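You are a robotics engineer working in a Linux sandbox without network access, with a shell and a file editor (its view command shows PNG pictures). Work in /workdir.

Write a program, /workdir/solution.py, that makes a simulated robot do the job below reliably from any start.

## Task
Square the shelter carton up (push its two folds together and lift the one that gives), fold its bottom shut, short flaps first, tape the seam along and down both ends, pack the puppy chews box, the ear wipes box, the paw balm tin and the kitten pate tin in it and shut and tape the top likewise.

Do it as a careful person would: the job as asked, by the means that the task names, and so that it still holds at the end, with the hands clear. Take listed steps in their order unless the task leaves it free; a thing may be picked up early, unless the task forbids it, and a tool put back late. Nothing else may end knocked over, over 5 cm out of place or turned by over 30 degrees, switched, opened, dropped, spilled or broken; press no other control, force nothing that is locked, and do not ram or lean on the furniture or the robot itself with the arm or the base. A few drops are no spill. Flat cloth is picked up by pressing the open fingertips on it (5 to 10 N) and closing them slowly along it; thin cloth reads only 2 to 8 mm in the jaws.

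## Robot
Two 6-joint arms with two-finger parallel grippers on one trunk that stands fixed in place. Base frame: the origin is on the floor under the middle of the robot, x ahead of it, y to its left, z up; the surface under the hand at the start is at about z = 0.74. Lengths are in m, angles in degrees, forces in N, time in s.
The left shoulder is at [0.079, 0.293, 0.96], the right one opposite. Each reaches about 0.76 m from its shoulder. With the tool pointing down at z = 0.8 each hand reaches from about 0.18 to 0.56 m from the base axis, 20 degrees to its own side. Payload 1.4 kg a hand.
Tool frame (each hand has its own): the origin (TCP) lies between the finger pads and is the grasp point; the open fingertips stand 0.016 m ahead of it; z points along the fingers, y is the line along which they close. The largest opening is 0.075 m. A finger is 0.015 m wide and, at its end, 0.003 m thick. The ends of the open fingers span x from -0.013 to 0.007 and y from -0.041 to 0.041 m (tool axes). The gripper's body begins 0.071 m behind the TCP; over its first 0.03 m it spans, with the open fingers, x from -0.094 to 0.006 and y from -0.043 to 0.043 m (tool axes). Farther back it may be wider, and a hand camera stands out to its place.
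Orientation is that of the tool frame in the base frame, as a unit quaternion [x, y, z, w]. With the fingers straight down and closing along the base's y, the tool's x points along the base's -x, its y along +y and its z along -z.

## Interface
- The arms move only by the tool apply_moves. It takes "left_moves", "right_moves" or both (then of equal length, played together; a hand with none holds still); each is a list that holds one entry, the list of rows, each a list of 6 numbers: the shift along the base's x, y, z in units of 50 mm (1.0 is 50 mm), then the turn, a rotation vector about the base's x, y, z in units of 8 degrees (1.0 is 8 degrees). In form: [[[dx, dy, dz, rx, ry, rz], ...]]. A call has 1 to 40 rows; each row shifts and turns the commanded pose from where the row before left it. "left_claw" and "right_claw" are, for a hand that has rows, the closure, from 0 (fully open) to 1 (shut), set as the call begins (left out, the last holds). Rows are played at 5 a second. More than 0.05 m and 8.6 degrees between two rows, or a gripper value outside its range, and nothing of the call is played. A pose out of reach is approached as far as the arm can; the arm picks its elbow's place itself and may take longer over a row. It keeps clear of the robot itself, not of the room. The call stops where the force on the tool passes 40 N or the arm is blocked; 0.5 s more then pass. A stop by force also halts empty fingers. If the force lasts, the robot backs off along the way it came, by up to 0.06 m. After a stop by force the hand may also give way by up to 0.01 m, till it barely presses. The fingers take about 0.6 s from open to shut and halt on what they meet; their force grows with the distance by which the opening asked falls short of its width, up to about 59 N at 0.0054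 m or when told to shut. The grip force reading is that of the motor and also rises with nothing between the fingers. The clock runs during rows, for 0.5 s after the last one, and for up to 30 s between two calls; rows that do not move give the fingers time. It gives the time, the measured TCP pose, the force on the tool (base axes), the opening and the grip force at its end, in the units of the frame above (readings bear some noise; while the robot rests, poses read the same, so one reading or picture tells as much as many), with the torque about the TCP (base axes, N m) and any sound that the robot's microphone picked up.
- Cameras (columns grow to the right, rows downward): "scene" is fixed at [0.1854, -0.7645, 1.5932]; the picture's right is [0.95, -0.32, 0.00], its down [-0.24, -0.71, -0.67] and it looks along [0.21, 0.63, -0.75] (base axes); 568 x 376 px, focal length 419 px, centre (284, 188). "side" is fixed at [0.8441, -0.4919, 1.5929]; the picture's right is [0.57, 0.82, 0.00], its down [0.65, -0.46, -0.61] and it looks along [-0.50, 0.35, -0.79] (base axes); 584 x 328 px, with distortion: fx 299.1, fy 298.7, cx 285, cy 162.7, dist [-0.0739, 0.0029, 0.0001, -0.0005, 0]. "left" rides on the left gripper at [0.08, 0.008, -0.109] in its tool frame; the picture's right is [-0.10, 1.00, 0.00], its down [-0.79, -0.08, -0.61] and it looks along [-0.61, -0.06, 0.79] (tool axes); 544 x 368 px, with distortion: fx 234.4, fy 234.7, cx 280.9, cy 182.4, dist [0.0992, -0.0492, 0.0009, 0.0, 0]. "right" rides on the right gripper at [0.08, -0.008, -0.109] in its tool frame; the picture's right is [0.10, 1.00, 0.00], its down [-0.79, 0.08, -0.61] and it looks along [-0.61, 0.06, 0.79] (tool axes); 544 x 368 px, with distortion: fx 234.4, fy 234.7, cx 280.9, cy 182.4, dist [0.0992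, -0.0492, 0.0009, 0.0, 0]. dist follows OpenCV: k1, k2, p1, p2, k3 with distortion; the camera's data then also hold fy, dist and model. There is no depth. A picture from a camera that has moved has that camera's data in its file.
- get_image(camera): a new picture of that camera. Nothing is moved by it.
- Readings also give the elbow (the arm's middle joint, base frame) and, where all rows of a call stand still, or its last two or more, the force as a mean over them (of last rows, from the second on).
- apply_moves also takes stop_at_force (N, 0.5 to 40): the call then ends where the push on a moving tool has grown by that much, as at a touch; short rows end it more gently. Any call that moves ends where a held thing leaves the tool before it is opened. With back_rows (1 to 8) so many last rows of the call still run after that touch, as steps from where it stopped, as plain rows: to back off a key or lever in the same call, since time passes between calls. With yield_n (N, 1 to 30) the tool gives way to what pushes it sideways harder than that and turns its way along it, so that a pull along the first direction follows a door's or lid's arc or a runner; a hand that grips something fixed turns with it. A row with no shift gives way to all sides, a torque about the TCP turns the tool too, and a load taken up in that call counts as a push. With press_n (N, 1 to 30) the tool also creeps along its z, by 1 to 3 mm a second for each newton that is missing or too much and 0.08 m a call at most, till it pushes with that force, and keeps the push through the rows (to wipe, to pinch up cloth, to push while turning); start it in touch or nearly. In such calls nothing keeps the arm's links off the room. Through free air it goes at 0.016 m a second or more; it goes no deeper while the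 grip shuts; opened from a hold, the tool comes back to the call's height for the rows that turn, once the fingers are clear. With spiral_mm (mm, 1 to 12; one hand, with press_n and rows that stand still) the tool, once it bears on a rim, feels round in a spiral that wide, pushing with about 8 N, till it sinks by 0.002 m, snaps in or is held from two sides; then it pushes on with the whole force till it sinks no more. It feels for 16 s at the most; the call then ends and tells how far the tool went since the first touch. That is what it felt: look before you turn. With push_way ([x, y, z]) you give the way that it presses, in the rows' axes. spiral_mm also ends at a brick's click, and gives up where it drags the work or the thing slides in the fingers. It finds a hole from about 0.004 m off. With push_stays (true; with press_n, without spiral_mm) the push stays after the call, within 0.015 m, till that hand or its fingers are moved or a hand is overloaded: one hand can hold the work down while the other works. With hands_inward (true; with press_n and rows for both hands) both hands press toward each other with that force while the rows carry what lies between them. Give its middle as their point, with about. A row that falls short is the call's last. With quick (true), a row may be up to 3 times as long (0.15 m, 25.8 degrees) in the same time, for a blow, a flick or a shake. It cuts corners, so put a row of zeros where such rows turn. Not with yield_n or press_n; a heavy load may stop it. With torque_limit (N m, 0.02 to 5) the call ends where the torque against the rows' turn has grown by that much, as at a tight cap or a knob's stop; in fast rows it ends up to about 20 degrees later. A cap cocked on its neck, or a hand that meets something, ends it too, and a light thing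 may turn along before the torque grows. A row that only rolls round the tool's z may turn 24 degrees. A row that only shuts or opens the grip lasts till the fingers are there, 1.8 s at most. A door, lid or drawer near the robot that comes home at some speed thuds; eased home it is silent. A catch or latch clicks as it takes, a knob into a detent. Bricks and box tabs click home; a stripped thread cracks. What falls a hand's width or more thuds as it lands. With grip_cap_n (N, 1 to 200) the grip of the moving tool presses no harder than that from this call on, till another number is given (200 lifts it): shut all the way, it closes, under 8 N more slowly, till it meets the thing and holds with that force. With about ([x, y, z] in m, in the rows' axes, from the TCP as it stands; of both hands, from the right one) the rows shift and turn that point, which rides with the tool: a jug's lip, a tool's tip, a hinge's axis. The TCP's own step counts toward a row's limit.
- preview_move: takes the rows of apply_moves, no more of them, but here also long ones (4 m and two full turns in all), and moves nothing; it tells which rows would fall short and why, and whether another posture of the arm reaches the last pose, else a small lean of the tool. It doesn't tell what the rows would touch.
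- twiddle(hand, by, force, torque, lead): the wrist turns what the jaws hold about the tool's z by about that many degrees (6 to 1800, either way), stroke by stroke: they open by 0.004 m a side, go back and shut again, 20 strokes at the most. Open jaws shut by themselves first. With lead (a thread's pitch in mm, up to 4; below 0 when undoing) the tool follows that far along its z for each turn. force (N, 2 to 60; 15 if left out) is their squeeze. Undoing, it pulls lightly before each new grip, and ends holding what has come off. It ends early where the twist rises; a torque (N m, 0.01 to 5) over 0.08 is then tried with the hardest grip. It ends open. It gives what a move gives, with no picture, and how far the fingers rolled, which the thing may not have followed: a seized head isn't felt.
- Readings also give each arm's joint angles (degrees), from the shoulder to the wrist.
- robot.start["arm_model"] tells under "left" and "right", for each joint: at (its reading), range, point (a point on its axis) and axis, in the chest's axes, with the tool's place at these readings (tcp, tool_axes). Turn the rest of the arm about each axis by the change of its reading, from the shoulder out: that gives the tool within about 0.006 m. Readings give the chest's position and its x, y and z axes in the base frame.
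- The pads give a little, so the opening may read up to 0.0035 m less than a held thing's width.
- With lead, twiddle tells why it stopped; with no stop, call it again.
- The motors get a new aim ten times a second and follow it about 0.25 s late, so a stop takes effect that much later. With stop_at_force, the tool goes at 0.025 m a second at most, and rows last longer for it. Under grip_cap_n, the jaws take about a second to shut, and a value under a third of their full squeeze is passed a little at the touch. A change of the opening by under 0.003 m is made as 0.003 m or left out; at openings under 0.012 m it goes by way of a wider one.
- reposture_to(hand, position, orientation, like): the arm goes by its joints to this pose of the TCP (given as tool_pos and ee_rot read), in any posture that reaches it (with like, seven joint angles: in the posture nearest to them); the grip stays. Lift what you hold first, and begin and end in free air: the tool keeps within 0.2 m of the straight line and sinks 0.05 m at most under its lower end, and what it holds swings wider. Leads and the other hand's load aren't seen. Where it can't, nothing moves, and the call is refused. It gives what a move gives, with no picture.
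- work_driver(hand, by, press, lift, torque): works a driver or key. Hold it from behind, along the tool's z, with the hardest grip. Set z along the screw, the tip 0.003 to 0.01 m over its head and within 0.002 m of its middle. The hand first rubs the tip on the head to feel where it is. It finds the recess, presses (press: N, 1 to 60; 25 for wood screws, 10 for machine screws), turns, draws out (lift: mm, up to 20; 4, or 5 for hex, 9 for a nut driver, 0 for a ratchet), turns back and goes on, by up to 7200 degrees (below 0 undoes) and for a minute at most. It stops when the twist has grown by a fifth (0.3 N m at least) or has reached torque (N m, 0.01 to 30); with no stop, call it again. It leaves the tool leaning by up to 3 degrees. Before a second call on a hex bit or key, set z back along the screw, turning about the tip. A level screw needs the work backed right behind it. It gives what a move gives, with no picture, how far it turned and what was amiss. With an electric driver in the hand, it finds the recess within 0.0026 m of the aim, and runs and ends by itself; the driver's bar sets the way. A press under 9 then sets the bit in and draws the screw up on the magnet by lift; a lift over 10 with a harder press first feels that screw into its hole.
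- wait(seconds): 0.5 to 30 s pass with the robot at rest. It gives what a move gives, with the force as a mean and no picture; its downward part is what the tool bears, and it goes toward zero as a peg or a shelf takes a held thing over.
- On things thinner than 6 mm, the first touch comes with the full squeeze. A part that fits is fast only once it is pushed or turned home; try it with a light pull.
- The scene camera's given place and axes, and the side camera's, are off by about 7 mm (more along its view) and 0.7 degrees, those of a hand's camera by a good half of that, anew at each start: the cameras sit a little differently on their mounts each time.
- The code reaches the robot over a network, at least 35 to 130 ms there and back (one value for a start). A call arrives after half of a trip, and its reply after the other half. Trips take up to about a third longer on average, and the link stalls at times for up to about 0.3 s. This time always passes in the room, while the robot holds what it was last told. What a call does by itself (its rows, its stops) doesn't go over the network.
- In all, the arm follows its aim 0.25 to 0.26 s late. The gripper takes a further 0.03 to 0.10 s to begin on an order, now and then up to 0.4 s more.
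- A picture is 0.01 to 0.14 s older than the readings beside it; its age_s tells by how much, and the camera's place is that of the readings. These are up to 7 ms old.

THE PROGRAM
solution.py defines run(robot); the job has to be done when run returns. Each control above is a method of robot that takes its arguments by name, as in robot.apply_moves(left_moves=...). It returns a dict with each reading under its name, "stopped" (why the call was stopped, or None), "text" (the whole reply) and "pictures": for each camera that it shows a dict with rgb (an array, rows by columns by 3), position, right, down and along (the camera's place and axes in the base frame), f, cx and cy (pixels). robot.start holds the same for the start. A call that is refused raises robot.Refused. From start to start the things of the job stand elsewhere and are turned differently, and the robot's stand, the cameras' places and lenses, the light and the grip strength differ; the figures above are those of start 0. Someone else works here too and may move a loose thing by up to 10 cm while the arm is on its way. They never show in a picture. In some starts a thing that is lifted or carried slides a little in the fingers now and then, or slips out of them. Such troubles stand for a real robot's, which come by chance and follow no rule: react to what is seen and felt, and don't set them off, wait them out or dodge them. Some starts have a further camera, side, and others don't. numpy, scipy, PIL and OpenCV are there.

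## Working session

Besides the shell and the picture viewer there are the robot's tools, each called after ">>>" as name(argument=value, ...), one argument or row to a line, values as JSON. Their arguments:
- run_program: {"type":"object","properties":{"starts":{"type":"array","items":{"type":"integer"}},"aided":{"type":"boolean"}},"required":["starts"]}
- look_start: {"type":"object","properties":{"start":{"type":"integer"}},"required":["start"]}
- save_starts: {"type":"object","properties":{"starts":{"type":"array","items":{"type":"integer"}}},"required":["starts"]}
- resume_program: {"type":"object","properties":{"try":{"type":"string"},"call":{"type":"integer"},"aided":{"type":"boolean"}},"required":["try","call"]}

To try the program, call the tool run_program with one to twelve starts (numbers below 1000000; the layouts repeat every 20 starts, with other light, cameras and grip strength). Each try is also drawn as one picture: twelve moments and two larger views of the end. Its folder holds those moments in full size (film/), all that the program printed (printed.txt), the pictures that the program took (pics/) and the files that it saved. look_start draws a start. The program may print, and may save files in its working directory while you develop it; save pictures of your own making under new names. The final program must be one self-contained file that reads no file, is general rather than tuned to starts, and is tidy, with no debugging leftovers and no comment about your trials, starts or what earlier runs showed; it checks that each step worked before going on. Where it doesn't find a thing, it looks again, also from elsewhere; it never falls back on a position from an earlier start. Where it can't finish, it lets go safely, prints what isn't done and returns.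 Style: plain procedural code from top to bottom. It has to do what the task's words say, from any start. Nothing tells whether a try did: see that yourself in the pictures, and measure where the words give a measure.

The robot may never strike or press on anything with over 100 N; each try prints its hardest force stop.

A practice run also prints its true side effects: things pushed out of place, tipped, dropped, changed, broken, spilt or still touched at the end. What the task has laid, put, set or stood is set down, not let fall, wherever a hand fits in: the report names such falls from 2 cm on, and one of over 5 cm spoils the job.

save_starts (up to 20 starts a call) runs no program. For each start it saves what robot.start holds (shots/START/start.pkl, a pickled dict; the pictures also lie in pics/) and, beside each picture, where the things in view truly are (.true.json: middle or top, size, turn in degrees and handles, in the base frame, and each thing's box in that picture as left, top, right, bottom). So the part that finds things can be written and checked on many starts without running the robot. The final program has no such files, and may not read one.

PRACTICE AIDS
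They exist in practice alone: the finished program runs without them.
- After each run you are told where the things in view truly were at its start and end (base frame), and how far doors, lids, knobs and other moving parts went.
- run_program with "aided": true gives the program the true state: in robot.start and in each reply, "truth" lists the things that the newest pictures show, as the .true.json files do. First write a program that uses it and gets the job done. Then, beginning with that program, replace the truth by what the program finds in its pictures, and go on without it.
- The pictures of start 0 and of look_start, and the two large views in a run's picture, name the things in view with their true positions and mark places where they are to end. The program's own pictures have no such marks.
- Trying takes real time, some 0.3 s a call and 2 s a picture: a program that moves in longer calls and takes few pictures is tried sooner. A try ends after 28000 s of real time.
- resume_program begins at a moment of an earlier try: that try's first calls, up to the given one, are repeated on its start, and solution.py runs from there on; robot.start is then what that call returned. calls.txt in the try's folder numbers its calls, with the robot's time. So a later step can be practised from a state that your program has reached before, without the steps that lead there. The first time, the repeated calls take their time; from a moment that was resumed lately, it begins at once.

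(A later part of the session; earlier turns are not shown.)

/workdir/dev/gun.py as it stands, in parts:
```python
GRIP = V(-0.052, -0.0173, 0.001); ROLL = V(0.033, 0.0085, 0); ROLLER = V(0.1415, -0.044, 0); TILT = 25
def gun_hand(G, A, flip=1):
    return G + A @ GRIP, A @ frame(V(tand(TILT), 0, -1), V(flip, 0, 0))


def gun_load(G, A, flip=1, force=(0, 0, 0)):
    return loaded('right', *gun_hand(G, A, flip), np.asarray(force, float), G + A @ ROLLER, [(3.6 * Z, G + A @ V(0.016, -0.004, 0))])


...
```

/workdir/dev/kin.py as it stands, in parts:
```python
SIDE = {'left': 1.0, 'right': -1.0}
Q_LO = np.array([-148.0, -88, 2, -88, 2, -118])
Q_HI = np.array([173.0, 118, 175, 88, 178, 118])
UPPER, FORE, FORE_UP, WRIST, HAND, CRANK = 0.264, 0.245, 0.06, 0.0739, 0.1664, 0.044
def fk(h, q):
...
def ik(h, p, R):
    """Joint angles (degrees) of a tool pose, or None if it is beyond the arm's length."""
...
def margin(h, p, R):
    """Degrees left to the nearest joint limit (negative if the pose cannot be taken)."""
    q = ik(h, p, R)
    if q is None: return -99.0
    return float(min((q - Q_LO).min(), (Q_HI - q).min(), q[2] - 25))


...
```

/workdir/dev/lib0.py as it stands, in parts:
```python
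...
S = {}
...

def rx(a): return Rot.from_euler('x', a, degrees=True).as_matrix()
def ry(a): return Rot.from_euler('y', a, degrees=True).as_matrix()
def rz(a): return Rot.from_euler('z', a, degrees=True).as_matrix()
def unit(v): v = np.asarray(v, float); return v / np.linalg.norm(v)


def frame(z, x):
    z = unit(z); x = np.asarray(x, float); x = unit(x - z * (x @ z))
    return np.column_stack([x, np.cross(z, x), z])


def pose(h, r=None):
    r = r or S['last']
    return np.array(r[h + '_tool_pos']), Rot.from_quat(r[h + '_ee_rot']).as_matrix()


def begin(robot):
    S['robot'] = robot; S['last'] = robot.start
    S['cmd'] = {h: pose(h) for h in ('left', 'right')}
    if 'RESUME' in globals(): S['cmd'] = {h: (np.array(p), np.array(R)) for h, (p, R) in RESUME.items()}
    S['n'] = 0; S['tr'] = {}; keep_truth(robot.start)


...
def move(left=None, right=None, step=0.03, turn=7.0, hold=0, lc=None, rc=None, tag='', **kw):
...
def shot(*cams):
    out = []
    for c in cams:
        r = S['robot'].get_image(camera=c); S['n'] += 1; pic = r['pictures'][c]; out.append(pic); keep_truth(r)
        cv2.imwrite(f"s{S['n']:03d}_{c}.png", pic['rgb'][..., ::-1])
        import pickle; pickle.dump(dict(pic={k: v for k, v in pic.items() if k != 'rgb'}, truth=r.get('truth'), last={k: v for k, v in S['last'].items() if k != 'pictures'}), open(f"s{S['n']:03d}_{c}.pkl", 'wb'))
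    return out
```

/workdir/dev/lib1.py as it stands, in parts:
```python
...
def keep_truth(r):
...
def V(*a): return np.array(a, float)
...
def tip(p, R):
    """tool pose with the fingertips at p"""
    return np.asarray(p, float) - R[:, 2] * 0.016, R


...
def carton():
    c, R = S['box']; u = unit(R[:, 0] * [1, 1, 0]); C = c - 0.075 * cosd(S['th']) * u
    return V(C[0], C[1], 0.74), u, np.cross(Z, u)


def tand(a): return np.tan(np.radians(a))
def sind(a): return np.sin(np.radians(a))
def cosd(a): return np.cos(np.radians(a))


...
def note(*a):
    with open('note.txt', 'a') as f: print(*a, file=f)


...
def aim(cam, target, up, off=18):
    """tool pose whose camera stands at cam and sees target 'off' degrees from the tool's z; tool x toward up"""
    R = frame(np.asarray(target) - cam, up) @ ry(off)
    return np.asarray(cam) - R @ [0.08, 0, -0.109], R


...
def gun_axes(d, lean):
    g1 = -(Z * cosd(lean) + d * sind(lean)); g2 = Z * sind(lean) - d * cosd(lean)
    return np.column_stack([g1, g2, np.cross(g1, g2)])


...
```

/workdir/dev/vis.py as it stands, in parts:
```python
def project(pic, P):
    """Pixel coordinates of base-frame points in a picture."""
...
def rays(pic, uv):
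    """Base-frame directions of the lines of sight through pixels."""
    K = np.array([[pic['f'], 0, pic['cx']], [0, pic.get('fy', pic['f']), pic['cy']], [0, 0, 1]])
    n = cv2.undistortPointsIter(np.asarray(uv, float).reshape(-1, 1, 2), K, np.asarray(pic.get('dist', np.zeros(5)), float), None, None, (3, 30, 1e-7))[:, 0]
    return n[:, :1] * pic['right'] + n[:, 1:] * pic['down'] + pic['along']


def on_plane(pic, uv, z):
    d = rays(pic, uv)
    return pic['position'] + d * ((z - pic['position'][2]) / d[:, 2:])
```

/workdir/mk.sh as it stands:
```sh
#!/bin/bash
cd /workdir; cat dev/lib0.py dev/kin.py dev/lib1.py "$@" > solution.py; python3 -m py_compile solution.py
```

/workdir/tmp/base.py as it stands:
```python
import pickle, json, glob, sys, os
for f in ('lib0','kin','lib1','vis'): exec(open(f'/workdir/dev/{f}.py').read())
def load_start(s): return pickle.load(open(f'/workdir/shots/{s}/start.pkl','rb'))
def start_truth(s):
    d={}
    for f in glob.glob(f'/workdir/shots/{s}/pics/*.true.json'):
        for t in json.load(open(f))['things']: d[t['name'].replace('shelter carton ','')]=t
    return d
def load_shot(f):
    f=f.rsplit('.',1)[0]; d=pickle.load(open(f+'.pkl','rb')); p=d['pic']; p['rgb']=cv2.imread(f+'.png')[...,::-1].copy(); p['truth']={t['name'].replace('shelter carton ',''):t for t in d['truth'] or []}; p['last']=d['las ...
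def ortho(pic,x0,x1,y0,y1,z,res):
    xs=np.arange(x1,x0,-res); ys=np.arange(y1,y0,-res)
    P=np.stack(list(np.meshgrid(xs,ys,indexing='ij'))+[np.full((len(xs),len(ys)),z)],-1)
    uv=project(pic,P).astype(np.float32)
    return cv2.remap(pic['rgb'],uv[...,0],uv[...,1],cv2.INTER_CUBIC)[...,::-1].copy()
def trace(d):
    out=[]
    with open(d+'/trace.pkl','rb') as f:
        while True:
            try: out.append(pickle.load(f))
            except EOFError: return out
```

View /workdir/tmp/a.png

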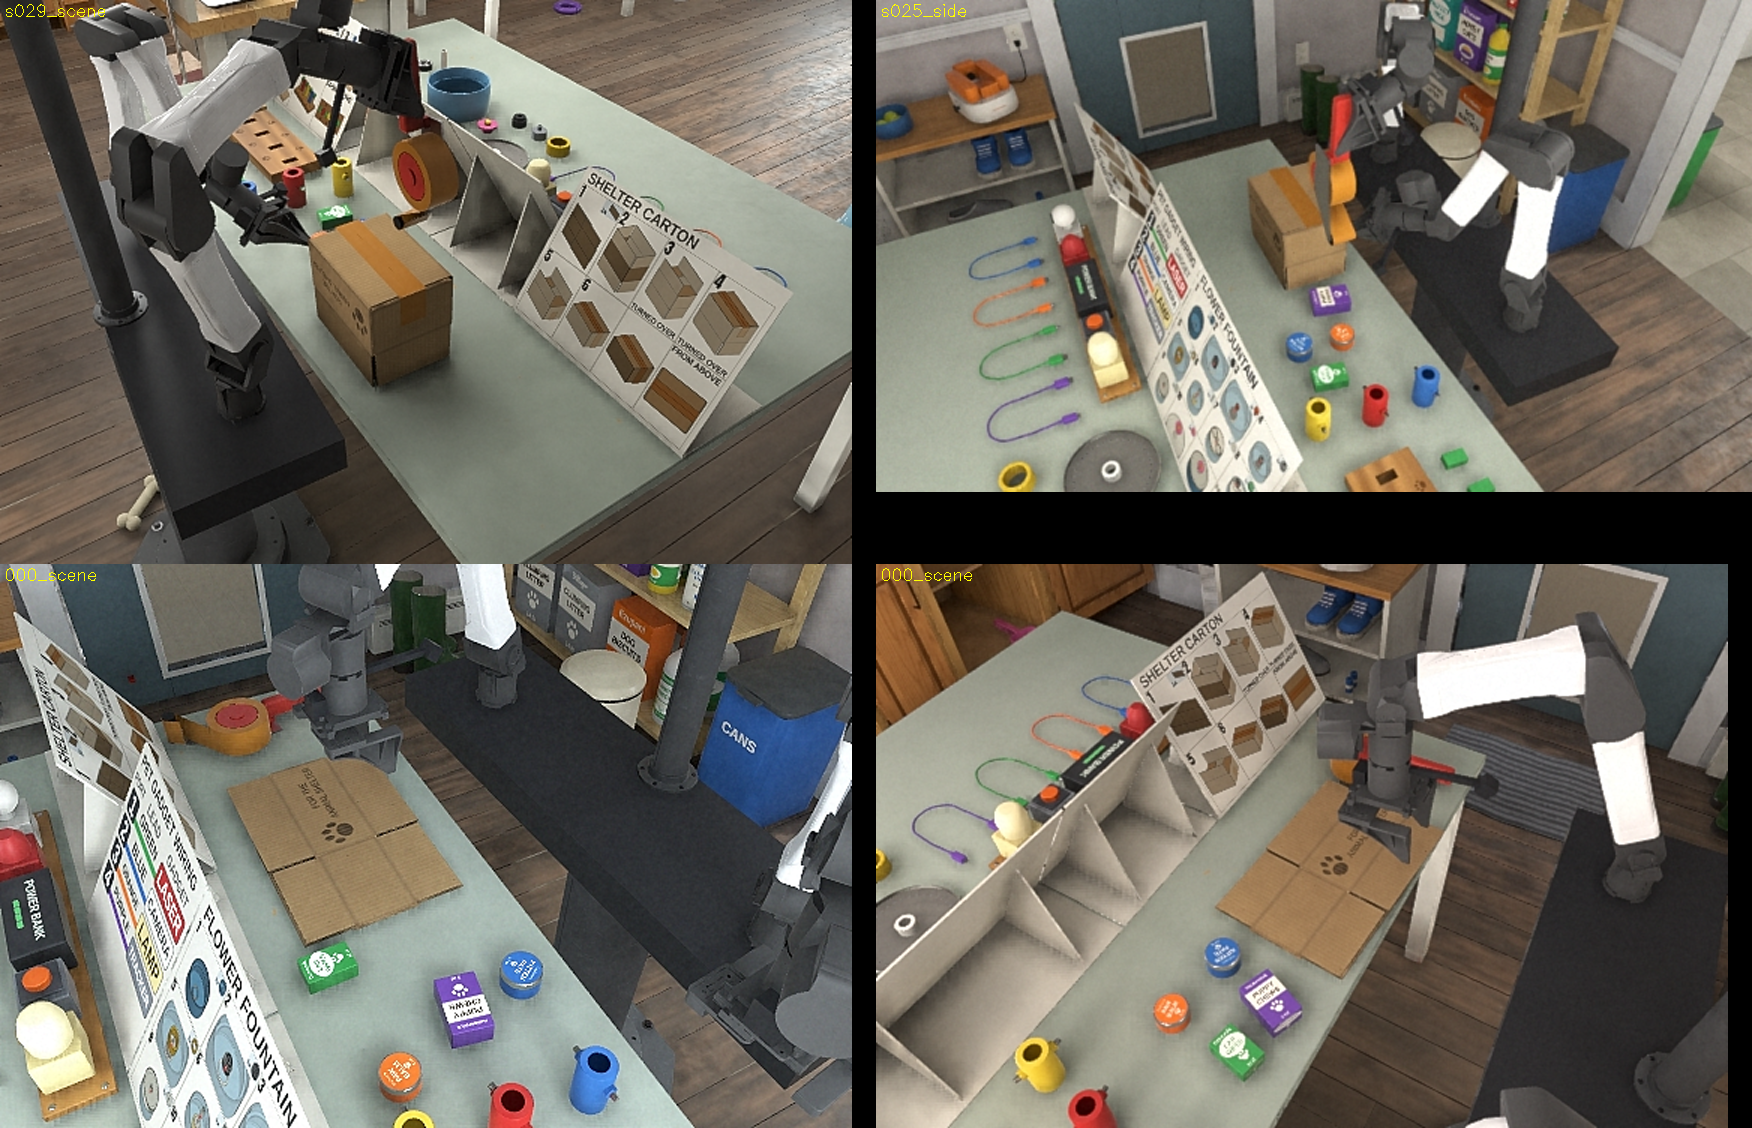

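```bash
cd /workdir && python3 - <<'P'
exec(open('/workdir/tmp/base.py').read())
a=load_shot('runs/049_start13/s029_scene.png'); b=load_shot('runs/048_start13/s025_side.png')
print('beam',on_plane(a,np.array([[345,440],[185,512],[120,308],[95,308]])/1.5,0.893))
def tri(p1,u1,p2,u2):
    d1=rays(p1,[u1])[0];d2=rays(p2,[u2])[0]; t=np.linalg.lstsq(np.c_[d1,-d2],np.array(p2['position'])-p1['position'],rcond=None)[0]
    return (p1['position']+t[0]*d1).round(3),(p2['position']+t[1]*d2).round(3)
print('board foot',on_plane(a,np.array([[683,455],[516,310],[410,232]])/1.5,0.74))
print('edge',on_plane(a,np.array([[465,558],[350,385]])/1.5,0.74),on_plane(b,(np.array([[1272,140],[1545,490]])-[876,0])/1.5,0.74))
print('board top',tri(a,np.array([793,288])/1.5,b,(np.array([1075,102])-[876,0])/1.5))
for s in range(20):
    t=start_truth(s); st=load_start(s)
    print(s,t['shelter carton']['centre'][:2],t['shelter carton']['yaw'],'cam',np.round(st['pictures']['scene']['position'],2),np.round(st['pictures']['side']['position'],2) if 'side' in st['pictures'] else '', st['pictures']['scene']['rgb'].shape, round(st['pictures']['scene']['f']), st['chest position'])
P
```

```text
beam [[ 0.1606 -0.4491  0.893 ]
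 [-0.0597 -0.4531  0.893 ]
 [-0.0391 -0.0177  0.893 ]
 [-0.0743  0.0027  0.893 ]]
board foot [[ 0.6542 -0.6218  0.74  ]
 [ 0.6284 -0.204   0.74  ]
 [ 0.5785  0.1261  0.74  ]]
edge [[ 0.2614 -0.6022  0.74  ]
 [ 0.2659 -0.2233  0.74  ]] [[ 0.2599 -0.6535  0.74  ]
 [ 0.1695  0.5777  0.74  ]]
board top (array([ 0.797, -0.614,  1.015]), array([ 0.79 , -0.611,  1.009]))
0 [0.374, -0.13] -113.0 cam [ 0.19 -0.76  1.59] [ 0.84 -0.49  1.59] (376, 568, 3) 419 [0.0, -0.0002, 0.96]
1 [0.35, -0.124] -125.0 cam [0.85 0.79 1.79] [-0.76 -0.37  1.79] (376, 568, 3) 516 [0.0002, 0.0, 0.9601]
2 [0.373, -0.189] -109.0 cam [-0.   -0.92  1.51] [0.75 0.47 1.69] (376, 568, 3) 491 [0.0001, -0.0001, 0.96]
3 [0.4, -0.167] -94.0 cam [0.73 0.59 1.6 ] [-0.39 -1.23  2.09] (376, 568, 3) 516 [-0.0, 0.0001, 0.9598]
4 [0.431, -0.218] -103.0 cam [-0.02 -0.89  1.46] [0.41 0.6  1.72] (376, 568, 3) 492 [-0.0001, 0.0001, 0.96]
5 [0.391, -0.176] -95.0 cam [ 0.1  -0.79  1.65] [0.7  1.04 1.61] (376, 568, 3) 430 [0.0001, -0.0001, 0.9599]
6 [0.301, -0.112] -93.0 cam [-0.   -0.81  1.55] [0.86 0.59 1.79] (376, 568, 3) 515 [-0.0001, 0.0001, 0.96]
7 [0.516, -0.138] -97.0 cam [0.21 0.5  1.7 ] [ 1.06 -0.57  1.59] (376, 568, 3) 461 [0.0, 0.0001, 0.9601]
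8 [0.333, -0.142] -89.0 cam [0.56 0.49 1.7 ] [ 0.13 -0.73  1.68] (376, 568, 3) 516 [-0.0, 0.0001, 0.9598]Traceback (most recent call last):
  File "<stdin>", line 12, in <module>
KeyError: 'shelter carton'
```

```bash
cd /workdir && cat > dev/col.py <<'E'

def balls_along(a, b, ra, rb, n):
    return np.linspace(np.r_[a, ra], np.r_[b, rb], n)


def hand_balls(width):
    """Balls (x, y, z, radius) that cover the gripper, in the tool frame."""
    parts = [balls_along((-0.044, 0, -0.12), (-0.044, 0, -0.166), 0.031, 0.031, 3),
             balls_along((0, 0, -0.125), (0.06, 0, -0.12), 0.008, 0.008, 4), [(0.085, 0, -0.118, 0.02)]]
    for s in (-1, 1):
        parts += [balls_along((0.001, s * (width / 2 + 0.002), 0.004), (-0.003, s * min(width / 2 + 0.02, 0.05), -0.066), 0.005, 0.009, 6),
                  balls_along((-0.014, s * (width / 2 + 0.002), 0.004), (-0.08, s * min(width / 2 + 0.02, 0.05), -0.066), 0.005, 0.009, 7),
                  balls_along((-0.009, s * 0.028, -0.086), (-0.079, s * 0.028, -0.086), 0.018, 0.018, 4)]
    return np.vstack(parts)


def placed(balls, p, R):
    return np.c_[balls[:, :3] @ R.T + p, balls[:, 3]]


def arm_balls(h, p, R, width=0.0):
    q = ik(h, p, R); shoulder, elbow, wrist, knuckle = fk(h, q)[2]
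    turn = rz(-SIDE[h] * q[0])
    bend = elbow + turn @ ry(q[1] + q[2]) @ [-FORE_UP, 0, 0.05]
    motor = turn @ ry(q[1] + q[2] + q[3]) @ [-0.06, 0, 0]
    return np.vstack([placed(hand_balls(width), p, R), balls_along(shoulder, elbow, 0.04, 0.045, 6), balls_along(bend, wrist, 0.038, 0.036, 6), balls_along(wrist, knuckle + motor, 0.034, 0.034, 3)])


GUN_BALLS = np.vstack([balls_along((-0.14, -0.0173, 0), (-0.02, -0.0173, 0), 0.018, 0.018, 6),
                       [(0.033 + 0.03 * cosd(a), 0.0085 + 0.03 * sind(a), z, 0.024) for a in range(0, 360, 60) for z in (-0.01, 0.01)],
                       balls_along((0.09, -0.03, 0), (0.125, -0.03, 0), 0.022, 0.02, 2)])


def gap(a, b):
    return float((np.linalg.norm(a[:, None, :3] - b[None, :, :3], axis=2) - a[:, None, 3] - b[None, :, 3]).min())


def gap_box(balls, centre, axes, half):
    d = np.abs((balls[:, :3] - centre) @ axes) - half
    return float((np.linalg.norm(np.maximum(d, 0), axis=1) + np.minimum(d.max(1), 0) - balls[:, 3]).min())


def gap_trunk(balls):
    return min(gap_box(balls, V(0.04, 0, 0.868), np.eye(3), V(0.11, 0.45, 0.025)), gap_box(balls, V(-0.045, 0, 1.3), np.eye(3), V(0.03, 0.03, 0.42)))
E
sed -i "s/('lib0','kin','lib1','vis')/('lib0','kin','lib1','vis','col','gun')/" tmp/base.py
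python3 - <<'P'
exec(open('/workdir/tmp/base.py').read())
out=[]
for f,box in (('runs/049_start13/s029_scene.png',(30,0,330,300)),('runs/049_start13/s040_scene.png',(30,0,330,300)),('runs/048_start13/s025_side.png',(220,0,520,300))):
    a=load_shot(f); im=cv2.resize(a['rgb'][...,::-1],None,fx=2,fy=2); im=np.clip(im*1.5,0,255).astype(np.uint8)
    for h in SIDE:
        p,R=pose(h,a['last']); B=arm_balls(h,p,R,a['last'][h+'_gripper_width'])
        if h=='right':
            A=R@frame(V(tand(TILT),0,-1),V(1,0,0)).T; B=np.vstack([B,placed(GUN_BALLS,p-A@GRIP,A)])
        for b,uv in zip(B,project(a,B[:,:3])):
            cv2.circle(im,(int(uv[0]*2),int(uv[1]*2)),int(2*a['f']*b[3]/((b[:3]-a['position'])@a['along'])),(0,255,0) if h=='left' else (0,200,255),1)
    out.append(im[box[1]*2:box[3]*2,box[0]*2:box[2]*2])
cv2.imwrite('tmp/a.png',np.hstack(out))
P
```

```text
(no output)
```

View /workdir/tmp/a.png

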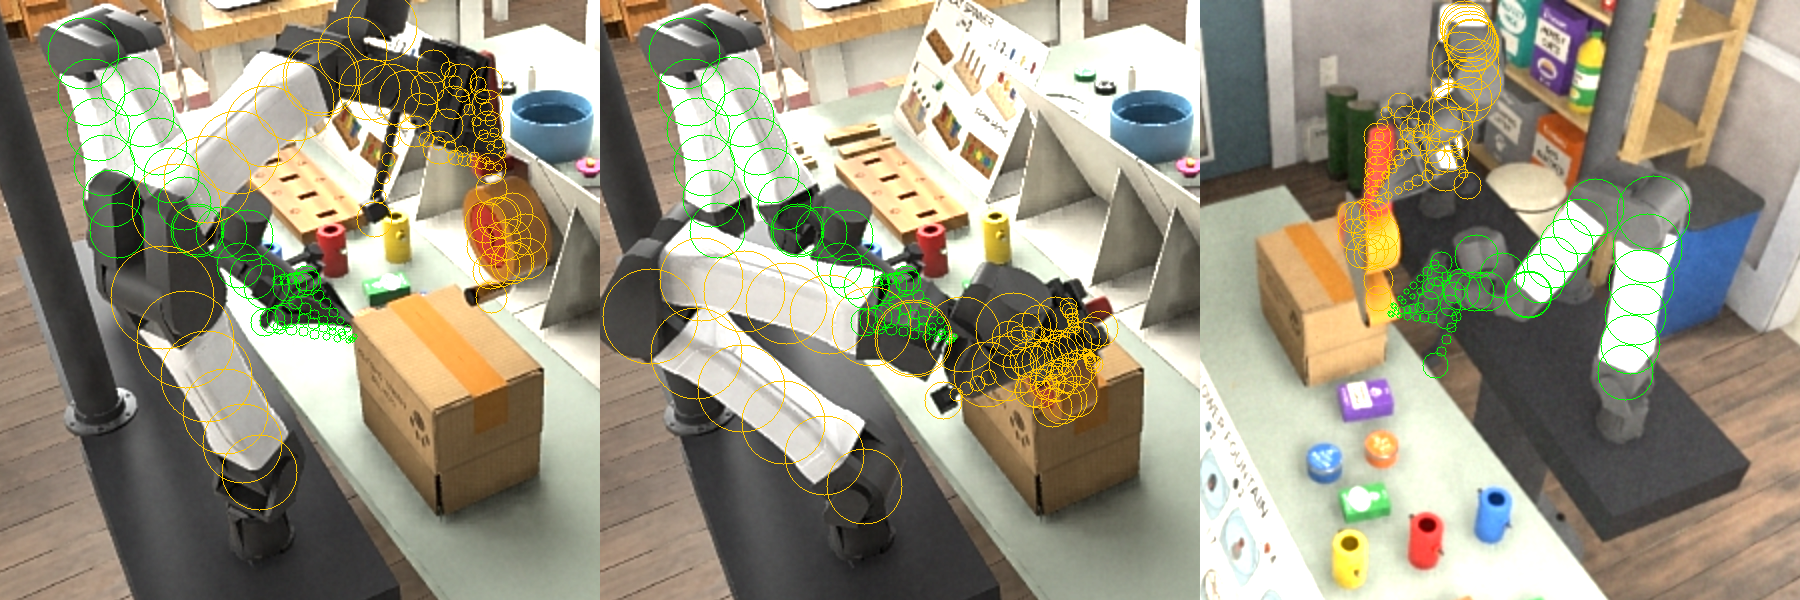

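```bash
cd /workdir && python3 - <<'P'
s=open('dev/col.py').read()
s=s.replace("[-FORE_UP, 0, 0.05]","[-FORE_UP, 0, 0.01]").replace("balls_along(bend, wrist, 0.038, 0.036, 6), balls_along(wrist, knuckle + motor, 0.034, 0.034, 3)","balls_along(bend, wrist, 0.042, 0.038, 7), balls_along(knuckle + motor / 2, knuckle + motor, 0.036, 0.036, 2)").replace("[-0.06, 0, 0]","[-0.068, 0, 0]")
open('dev/col.py','w').write(s)
s=open('dev/lib0.py').read()
s=s.replace("""def rx(a): return Rot.from_euler('x', a, degrees=True).as_matrix()
def ry(a): return Rot.from_euler('y', a, degrees=True).as_matrix()
def rz(a): return Rot.from_euler('z', a, degrees=True).as_matrix()""","""import math
def rx(a): c, s = math.cos(math.radians(a)), math.sin(math.radians(a)); return np.array([[1, 0, 0], [0, c, -s], [0, s, c]])
def ry(a): c, s = math.cos(math.radians(a)), math.sin(math.radians(a)); return np.array([[c, 0, s], [0, 1, 0], [-s, 0, c]])
def rz(a): c, s = math.cos(math.radians(a)), math.sin(math.radians(a)); return np.array([[c, -s, 0], [s, c, 0], [0, 0, 1]])""")
open('dev/lib0.py','w').write(s)
P
cat > tmp/t.py <<'P'
exec(open('/workdir/tmp/base.py').read())
import itertools
def right(P,d,lean,F):
    A=gun_axes(d,lean); G=P-A@ROLLER; p,R=gun_hand(G,A)
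    if ik('right',p,R) is None: return None
    return min(margin('right',p,R),margin('right',*gun_load(G,A,1,F))),np.vstack([arm_balls('right',p,R,0.022),placed(GUN_BALLS,G,A)])
for top in (0.1805,0.108):
  for xc in (0.36,0.41,0.47):
    for yc in (-0.12,-0.18,-0.24):
      row=[]
      for psi in (20,30,40,50,60):
        u=rz(psi)@V(0,-1,0); v=np.cross(Z,u); c=V(xc,yc,0.74+top)
        rs=[right(c+a*u+z*Z,-u,l,F) for a,z,l,F in ((0.1255,-0.055,-5,-7*u),(0.1255,0,-5,-7*u),(-0.05,0.012,10,-7*Z),(-0.11,0.012,20,-7*Z),(-0.1255,0,56,7*u),(-0.1255,-0.055,56,7*u))]
        if any(r is None for r in rs): row.append('   ---      '); continue
        m=min(r[0] for r in rs); B=np.vstack([r[1] for r in rs[2:]]); gt=gap_trunk(B)
        best=(-1,)
        for az,tilt,roll in itertools.product((-100,-80,-60),(30,45,60),range(0,360,60)):
            R=frame(rz(az)@V(sind(tilt),0,-cosd(tilt)),-Z)@rz(roll); p,R=tip(c-0.075*u+0.058*v,R)
            if margin('left',p,R)<8: continue
            L=arm_balls('left',p,R)
            if gap_box(L[np.linalg.norm(L[:,:3]-p,axis=1)>0.04],c-0.05*Z,np.c_[u,v,Z],V(.1135,.0785,.05))<0.003: continue
            best=max(best,(gap(L,B),az,tilt,roll))
        row.append(f'{m:3.0f} {gt*1000:3.0f} {max(best[0]*1000,-99):3.0f} ')
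      print(top,xc,yc,'|'.join(row))
P
time python3 tmp/t.py
```

```text
0.1805 0.36 -0.12   6  27 -29 |  7  27  18 | 10   7  47 | 13 -28  49 | 16 -48  50 
0.1805 0.36 -0.18   6  27  -5 |  7  27  37 |  9   2  47 | 11 -36  49 | 11   6  50 
0.1805 0.36 -0.24   7  27  12 |  8  27  37 |  8  -3  47 |  8  -8  49 |-10  27  50 
0.1805 0.41 -0.12   8  27 -32 | 12  27  11 | 16  27  38 | 21  25  49 | 25   5  50 
0.1805 0.41 -0.18   9  27  -7 | 13  27  27 | 16  27  47 | 20  24  49 |  7  27  50 
0.1805 0.41 -0.24  11  27   9 | 14  27  37 | 17  27  47 | 10  27  49 |   ---      
0.1805 0.47 -0.12  13  27 -32 | 18  27  -2 | 24  27  36 | 22  27  49 |   ---      
0.1805 0.47 -0.18  15  27 -29 | 20  27  16 | 26  27  43 |  7  27  49 |   ---      
0.1805 0.47 -0.24  18  27 -23 | 23  27  14 | 23  27  33 |   ---      |   ---      
0.108 0.36 -0.12   6  -5 -37 |  7  -5  24 | 10  -5  47 | 13 -28  49 | 16 -48  50 
0.108 0.36 -0.18   6  -5  -5 |  7  -5  37 |  9  -5  47 | 11 -36  49 | 11  -6  50 
0.108 0.36 -0.24   7  -5  12 |  8  -5  37 |  8  -5  47 |  8  -8  49 |  6  -6  50 
0.108 0.41 -0.12   8  23 -33 | 12  -1  16 | 16  -5  47 | 21  -5  49 | 19  -5  50 
0.108 0.41 -0.18   9  23  -8 | 13  -1  37 | 16  -5  47 | 20  -5  49 |  7  -5  50 
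0.108 0.41 -0.24  11  23  12 | 14  -1  37 | 17  -5  47 |  9  -5  49 | -2  -5  50 
0.108 0.47 -0.12  13  27 -24 | 18  27   1 | 24  27  47 | 31  20  49 | 18  14  50 
0.108 0.47 -0.18  15  27 -19 | 20  27  18 | 26  27  47 | 20  20  49 |  5  14  50 
0.108 0.47 -0.24  18  27  -3 | 23  27  18 | 23  27  47 |  7  20  49 |   ---      
real	0m4.411s
user	0m4.022s
sys	0m0.577s
```

```bash
cd /workdir
cat > tmp/t.py <<'P'
exec(open('/workdir/tmp/base.py').read())
out=[]
for s in (0,3,6,8,11,13):
    st=load_start(s); S['tr']={}; S['n']=0; keep_truth(dict(truth=list(start_truth(s).values()))); C,u,v=carton()
    row=[]
    for cam in ('scene','left','right'):
        a=st['pictures'][cam]; im=a['rgb'][...,::-1].copy()
        cs=[C+x*u+y*v+0.007*Z for x,y in ((-.11,-.1265),(.26,-.1265),(.26,.1265),(-.11,.1265),(-.11,-.1265))]
        P=np.vstack([np.linspace(cs[i],cs[i+1],20) for i in range(4)])
        cv2.polylines(im,[(project(a,P)*16).astype(np.int32)],False,(0,255,0),1,cv2.LINE_AA,4)
        row.append(cv2.resize(im[:368,:544],None,fx=.56,fy=.56,interpolation=cv2.INTER_AREA))
    out.append(np.vstack(row))
cv2.imwrite('tmp/a.png',np.hstack(out))
P
python3 tmp/t.py
```

```text
(no output)
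```

View /workdir/tmp/a.png

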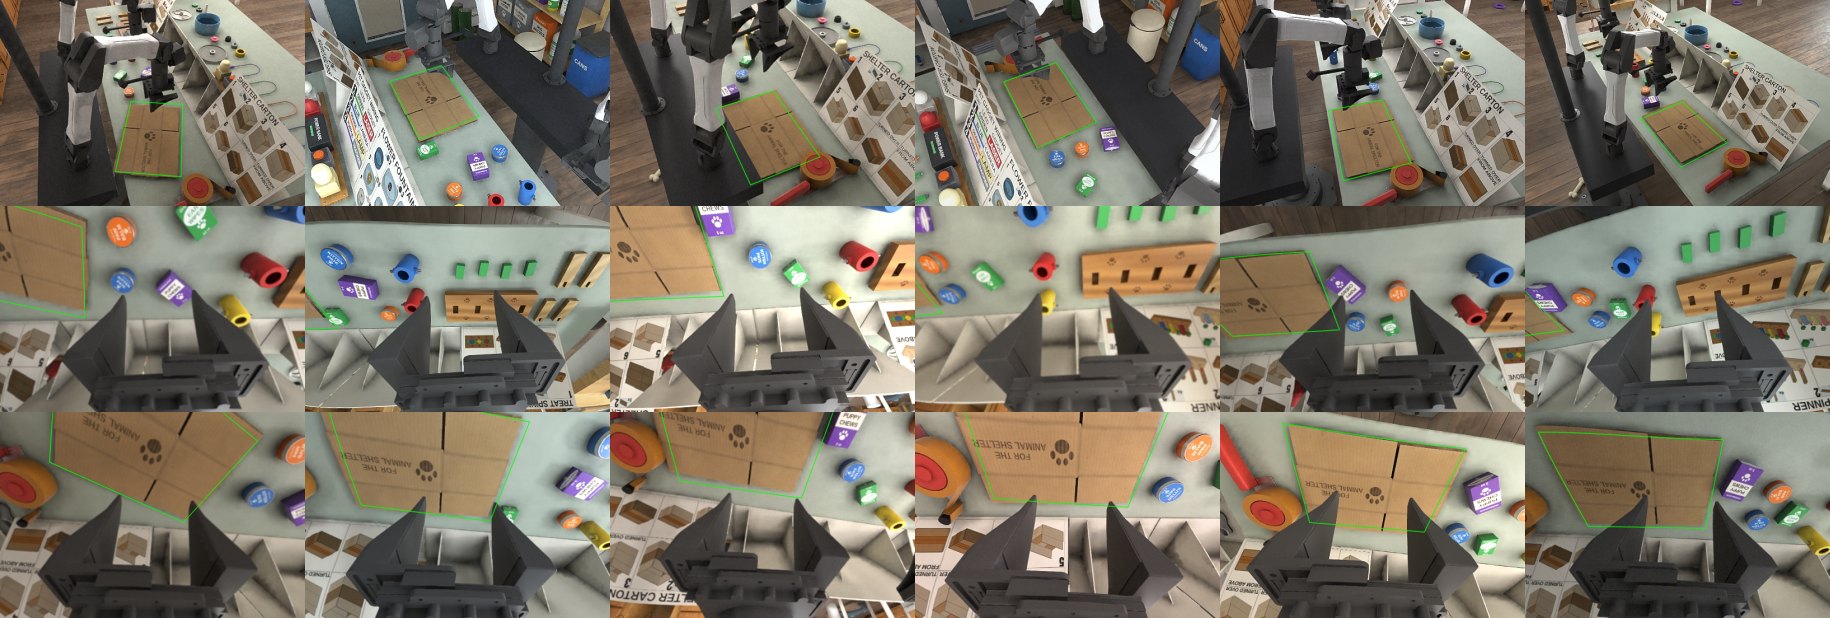

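```bash
cd /workdir && python3 - <<'P'
exec(open('/workdir/tmp/base.py').read())
# least squares panel geometry from all logged truths
import collections
seen={}
for f in glob.glob('runs/0[34]*/s*.pkl')+glob.glob('runs/01*/s*.pkl'):
    d=pickle.load(open(f,'rb'))
    for t in d['truth'] or []: seen[t['name']]=t
for s in range(20):
    for n,t in start_truth(s).items(): seen.setdefault(t['name'],t)
for n,t in sorted(seen.items()):
    if 'carton' in n or 'gun' in n: print({k:v for k,v in t.items() if k not in('box','centre')})
print([n for n in seen if 'carton' not in n])
P
```

```text
{'name': 'red tape gun', 'size': [0.307, 0.125, 0.058], 'yaw': 9.0, 'tilt': 0, 'foot_top_z': [0.74, 0.798], 'handles': [[0.367, -0.568, 0.769]]}
{'name': 'shelter carton', 'size': [0.22, 0.101, 0.004], 'yaw': -88.0, 'tilt': 0, 'foot_top_z': [0.74, 0.743]}
{'name': 'shelter carton back bottom flap', 'handles': [[0.292, -0.289, 0.765]], 'moves': 'turns', 'axis': [0.03, -1.0, 0.0], 'pivot': [0.359, -0.252, 0.765], 'now': -0.0, 'shut_open': [90.0, 0.0]}
{'name': 'shelter carton back top flap', 'handles': [[0.53, -0.25, 0.751]], 'moves': 'turns', 'axis': [-0.03, 1.0, 0.0], 'pivot': [0.462, -0.253, 0.751], 'now': 0.0, 'shut_open': [90.0, 0.0]}
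{'name': 'shelter carton back wall', 'moves': 'turns', 'axis': [-1.0, -0.03, 0.0], 'pivot': [0.415, -0.364, 0.749], 'now': 178.0, 'shut_open': [90.0, 0.0]}
{'name': 'shelter carton front bottom flap', 'handles': [[0.287, -0.073, 0.742]], 'moves': 'turns', 'axis': [-0.03, 1.0, 0.0], 'pivot': [0.356, -0.106, 0.742], 'now': 0.0, 'shut_open': [90.0, 0.0]}
{'name': 'shelter carton front top flap', 'handles': [[0.525, -0.101, 0.742]], 'moves': 'turns', 'axis': [0.03, -1.0, 0.0], 'pivot': [0.457, -0.103, 0.742], 'now': 0.0, 'shut_open': [90.0, 0.0]}
{'name': 'shelter carton inside', 'top': [0.362, -0.106, 0.818], 'size': [0.208, 0.138], 'yaw': -88.0}
{'name': 'shelter carton left bottom flap', 'handles': [[0.292, -0.097, 0.749]], 'moves': 'turns', 'axis': [0.03, -1.0, 0.03], 'pivot': [0.359, -0.071, 0.748], 'now': 0.0, 'shut_open': [90.0, 0.0]}
{'name': 'shelter carton left top flap', 'handles': [[0.52, -0.066, 0.748]], 'moves': 'turns', 'axis': [-0.03, 1.0, -0.03], 'pivot': [0.452, -0.068, 0.748], 'now': 0.0, 'shut_open': [90.0, 0.0]}
{'name': 'shelter carton left wall', 'moves': 'turns', 'axis': [-1.0, -0.03, 0.0], 'pivot': [0.408, -0.144, 0.749], 'now': 2.0, 'shut_open': [90.0, 0.0]}
{'name': 'shelter carton right bottom flap', 'handles': [[0.297, -0.269, 0.744]], 'moves': 'turns', 'axis': [-0.03, 1.0, -0.03], 'pivot': [0.366, -0.291, 0.744], 'now': -0.0, 'shut_open': [90.0, 0.0]}
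{'name': 'shelter carton right top flap', 'handles': [[0.532, -0.313, 0.744]], 'moves': 'turns', 'axis': [0.07, -1.0, 0.03], 'pivot': [0.465, -0.317, 0.744], 'now': -0.0, 'shut_open': [90.0, 0.0]}
{'name': 'shelter carton right wall', 'moves': 'turns', 'axis': [-1.0, -0.03, 0.0], 'pivot': [0.41, -0.214, 0.743], 'now': 2.0, 'shut_open': [90.0, 0.0]}
['puppy chews box', 'ear wipes box', 'paw balm tin', 'kitten pate tin', 'red tape gun', 'treat tube', 'keeper cap', 'wiring chart', 'leaflet', 'spinner base']
```

```bash
cd /workdir && cat > dev/trav.py <<'E'

OTHER = {'left': 'right', 'right': 'left'}


def clearance(h, q, other):
    p, R, _ = fk(h, q); B = arm_balls(h, p, R, S['last'][h + '_gripper_width'])
    return min([gap_trunk(B[:-15]), gap_trunk(B[-9:]), gap(B, other)] + [gap_box(B, *box) for box in S['obstacles'].values()])


def route(h, p, R, want=0.02):
    q0, q1 = ik(h, *S['cmd'][h]), ik(h, p, R)
    other = arm_balls(OTHER[h], *pose(OTHER[h]), S['last'][OTHER[h] + '_gripper_width'])
    line = lambda a, b: np.linspace(a, b, int(np.abs(b - a).max() / 5) + 2)
    need = min(want, clearance(h, q0, other), clearance(h, q1, other)) - 0.001
    free = lambda qs: all(clearance(h, q, other) >= need for q in qs[1:-1])
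    if free(line(q0, q1)): return [fk(h, q)[:2] for q in line(q0, q1)[1:]]
    rng = np.random.default_rng(0)
    for k in range(400):
        q = np.clip(q0 + (q1 - q0) * rng.random(6) + rng.normal(0, 8 + k / 10, 6), np.maximum(Q_LO + 5, [-999, -999, 35, -999, -999, -999]), Q_HI - 5)
        if clearance(h, q, other) >= need and free(line(q0, q)) and free(line(q, q1)):
            return [fk(h, q)[:2] for q in np.r_[line(q0, q)[1:], line(q, q1)[1:]]]
    raise RuntimeError(f'no free way for {h}')


def travel(h, p, R, **kw):
    move(**{h: route(h, p, R)}, step=0.045, turn=8.4, **kw)


PARK = V(-35, 0, 85, 70, 90, 0)
E
cat > dev/e25.py <<'E'

def run(robot):
    begin(robot)
    C, u, v = carton(); M = C + 0.075 * u
    S['obstacles'] = dict(table=(V(0.7, 0, 0.74), np.eye(3), V(0.6, 1, 0.09)), boards=(V(C[0] + 0.3, 0, 0.74), np.eye(3), V(0.1, 1, 0.29)))
    for h in SIDE: travel(h, *fk(h, PARK)[:2], tag='park')
    shot(*[c for c in ('scene', 'side') if c in robot.start['pictures']])
    rng = np.random.default_rng(1)
    for h in SIDE:
        other = arm_balls(OTHER[h], *pose(OTHER[h])); qs = []
        for k in range(3000):
            d = unit(rng.normal(size=3)); 
            if d[2] < 0.55: continue
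            p, R = aim(M + d * rng.uniform(0.25, 0.4), M, rng.normal(size=3), 20)
            if margin(h, p, R) > 10 and clearance(h, ik(h, p, R), other) > 0.025 and abs(ik(h, p, R)[0] - 25) < 50: qs.append(ik(h, p, R))
        qs = np.array(qs); pick = [qs[0]]
        for k in range(13): pick.append(qs[np.argmax(np.min([np.linalg.norm((qs - q) / qs.std(0), axis=1) for q in pick], 0))])
        q = PARK; order = []
        while pick: q = pick.pop(int(np.argmin([np.abs(e - q).max() for e in pick]))); order.append(q)
        for q in order + order[-2:-6:-1]:
            travel(h, *fk(h, q)[:2], tag='view', **{h[0] + 'c': 1}); shot(h); note(h, q.round())
        travel(h, *fk(h, PARK)[:2], tag='park')
E
./mk.sh dev/col.py dev/trav.py dev/e25.py; time python3 tmp/dry.py 6 -n | cut -c1-100 | head -20; python3 tmp/dry.py 3; python3 tmp/dry.py 11
```

```text
dry end; min margin 10.0
left [ 38.  37.  73.  62.  55. -75.]
left [  49.   23.  102.   31.   65. -101.]
left [ 55.   6. 130.   6.  76. -67.]
left [ 61.  13.  97.  46.  87. -38.]
left [ 52.  16. 114.  19.  71. -24.]
left [67. 21. 87. 50. 94. 23.]
left [61. 42. 63. 61. 86. 22.]
left [ 73.  43.  58.  66. 104.   8.]
left [48. 38. 76. 52. 66. 38.]
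left [ 41.  20. 101.  38.  58.  73.]
left [ 70.  36.  74.  54. 103.  85.]
left [ 69.  52.  54.  66. 106.  96.]
left [ 55.  48.  52.  72.  78. 101.]
left [  71.   28.   88.   44.   99. -106.]
left [ 55.  48.  52.  72.  78. 101.]
left [ 69.  52.  54.  66. 106.  96.]
left [ 70.  36.  74.  54. 103.  85.]
left [ 41.  20. 101.  38.  58.  73.]
right [ 13.  -7. 137.  40.  83.  38.]
dry end; min margin 10.0
dry end; min margin 10.0
real	0m1.547s
user	0m1.678s
sys	0m0.064s
```

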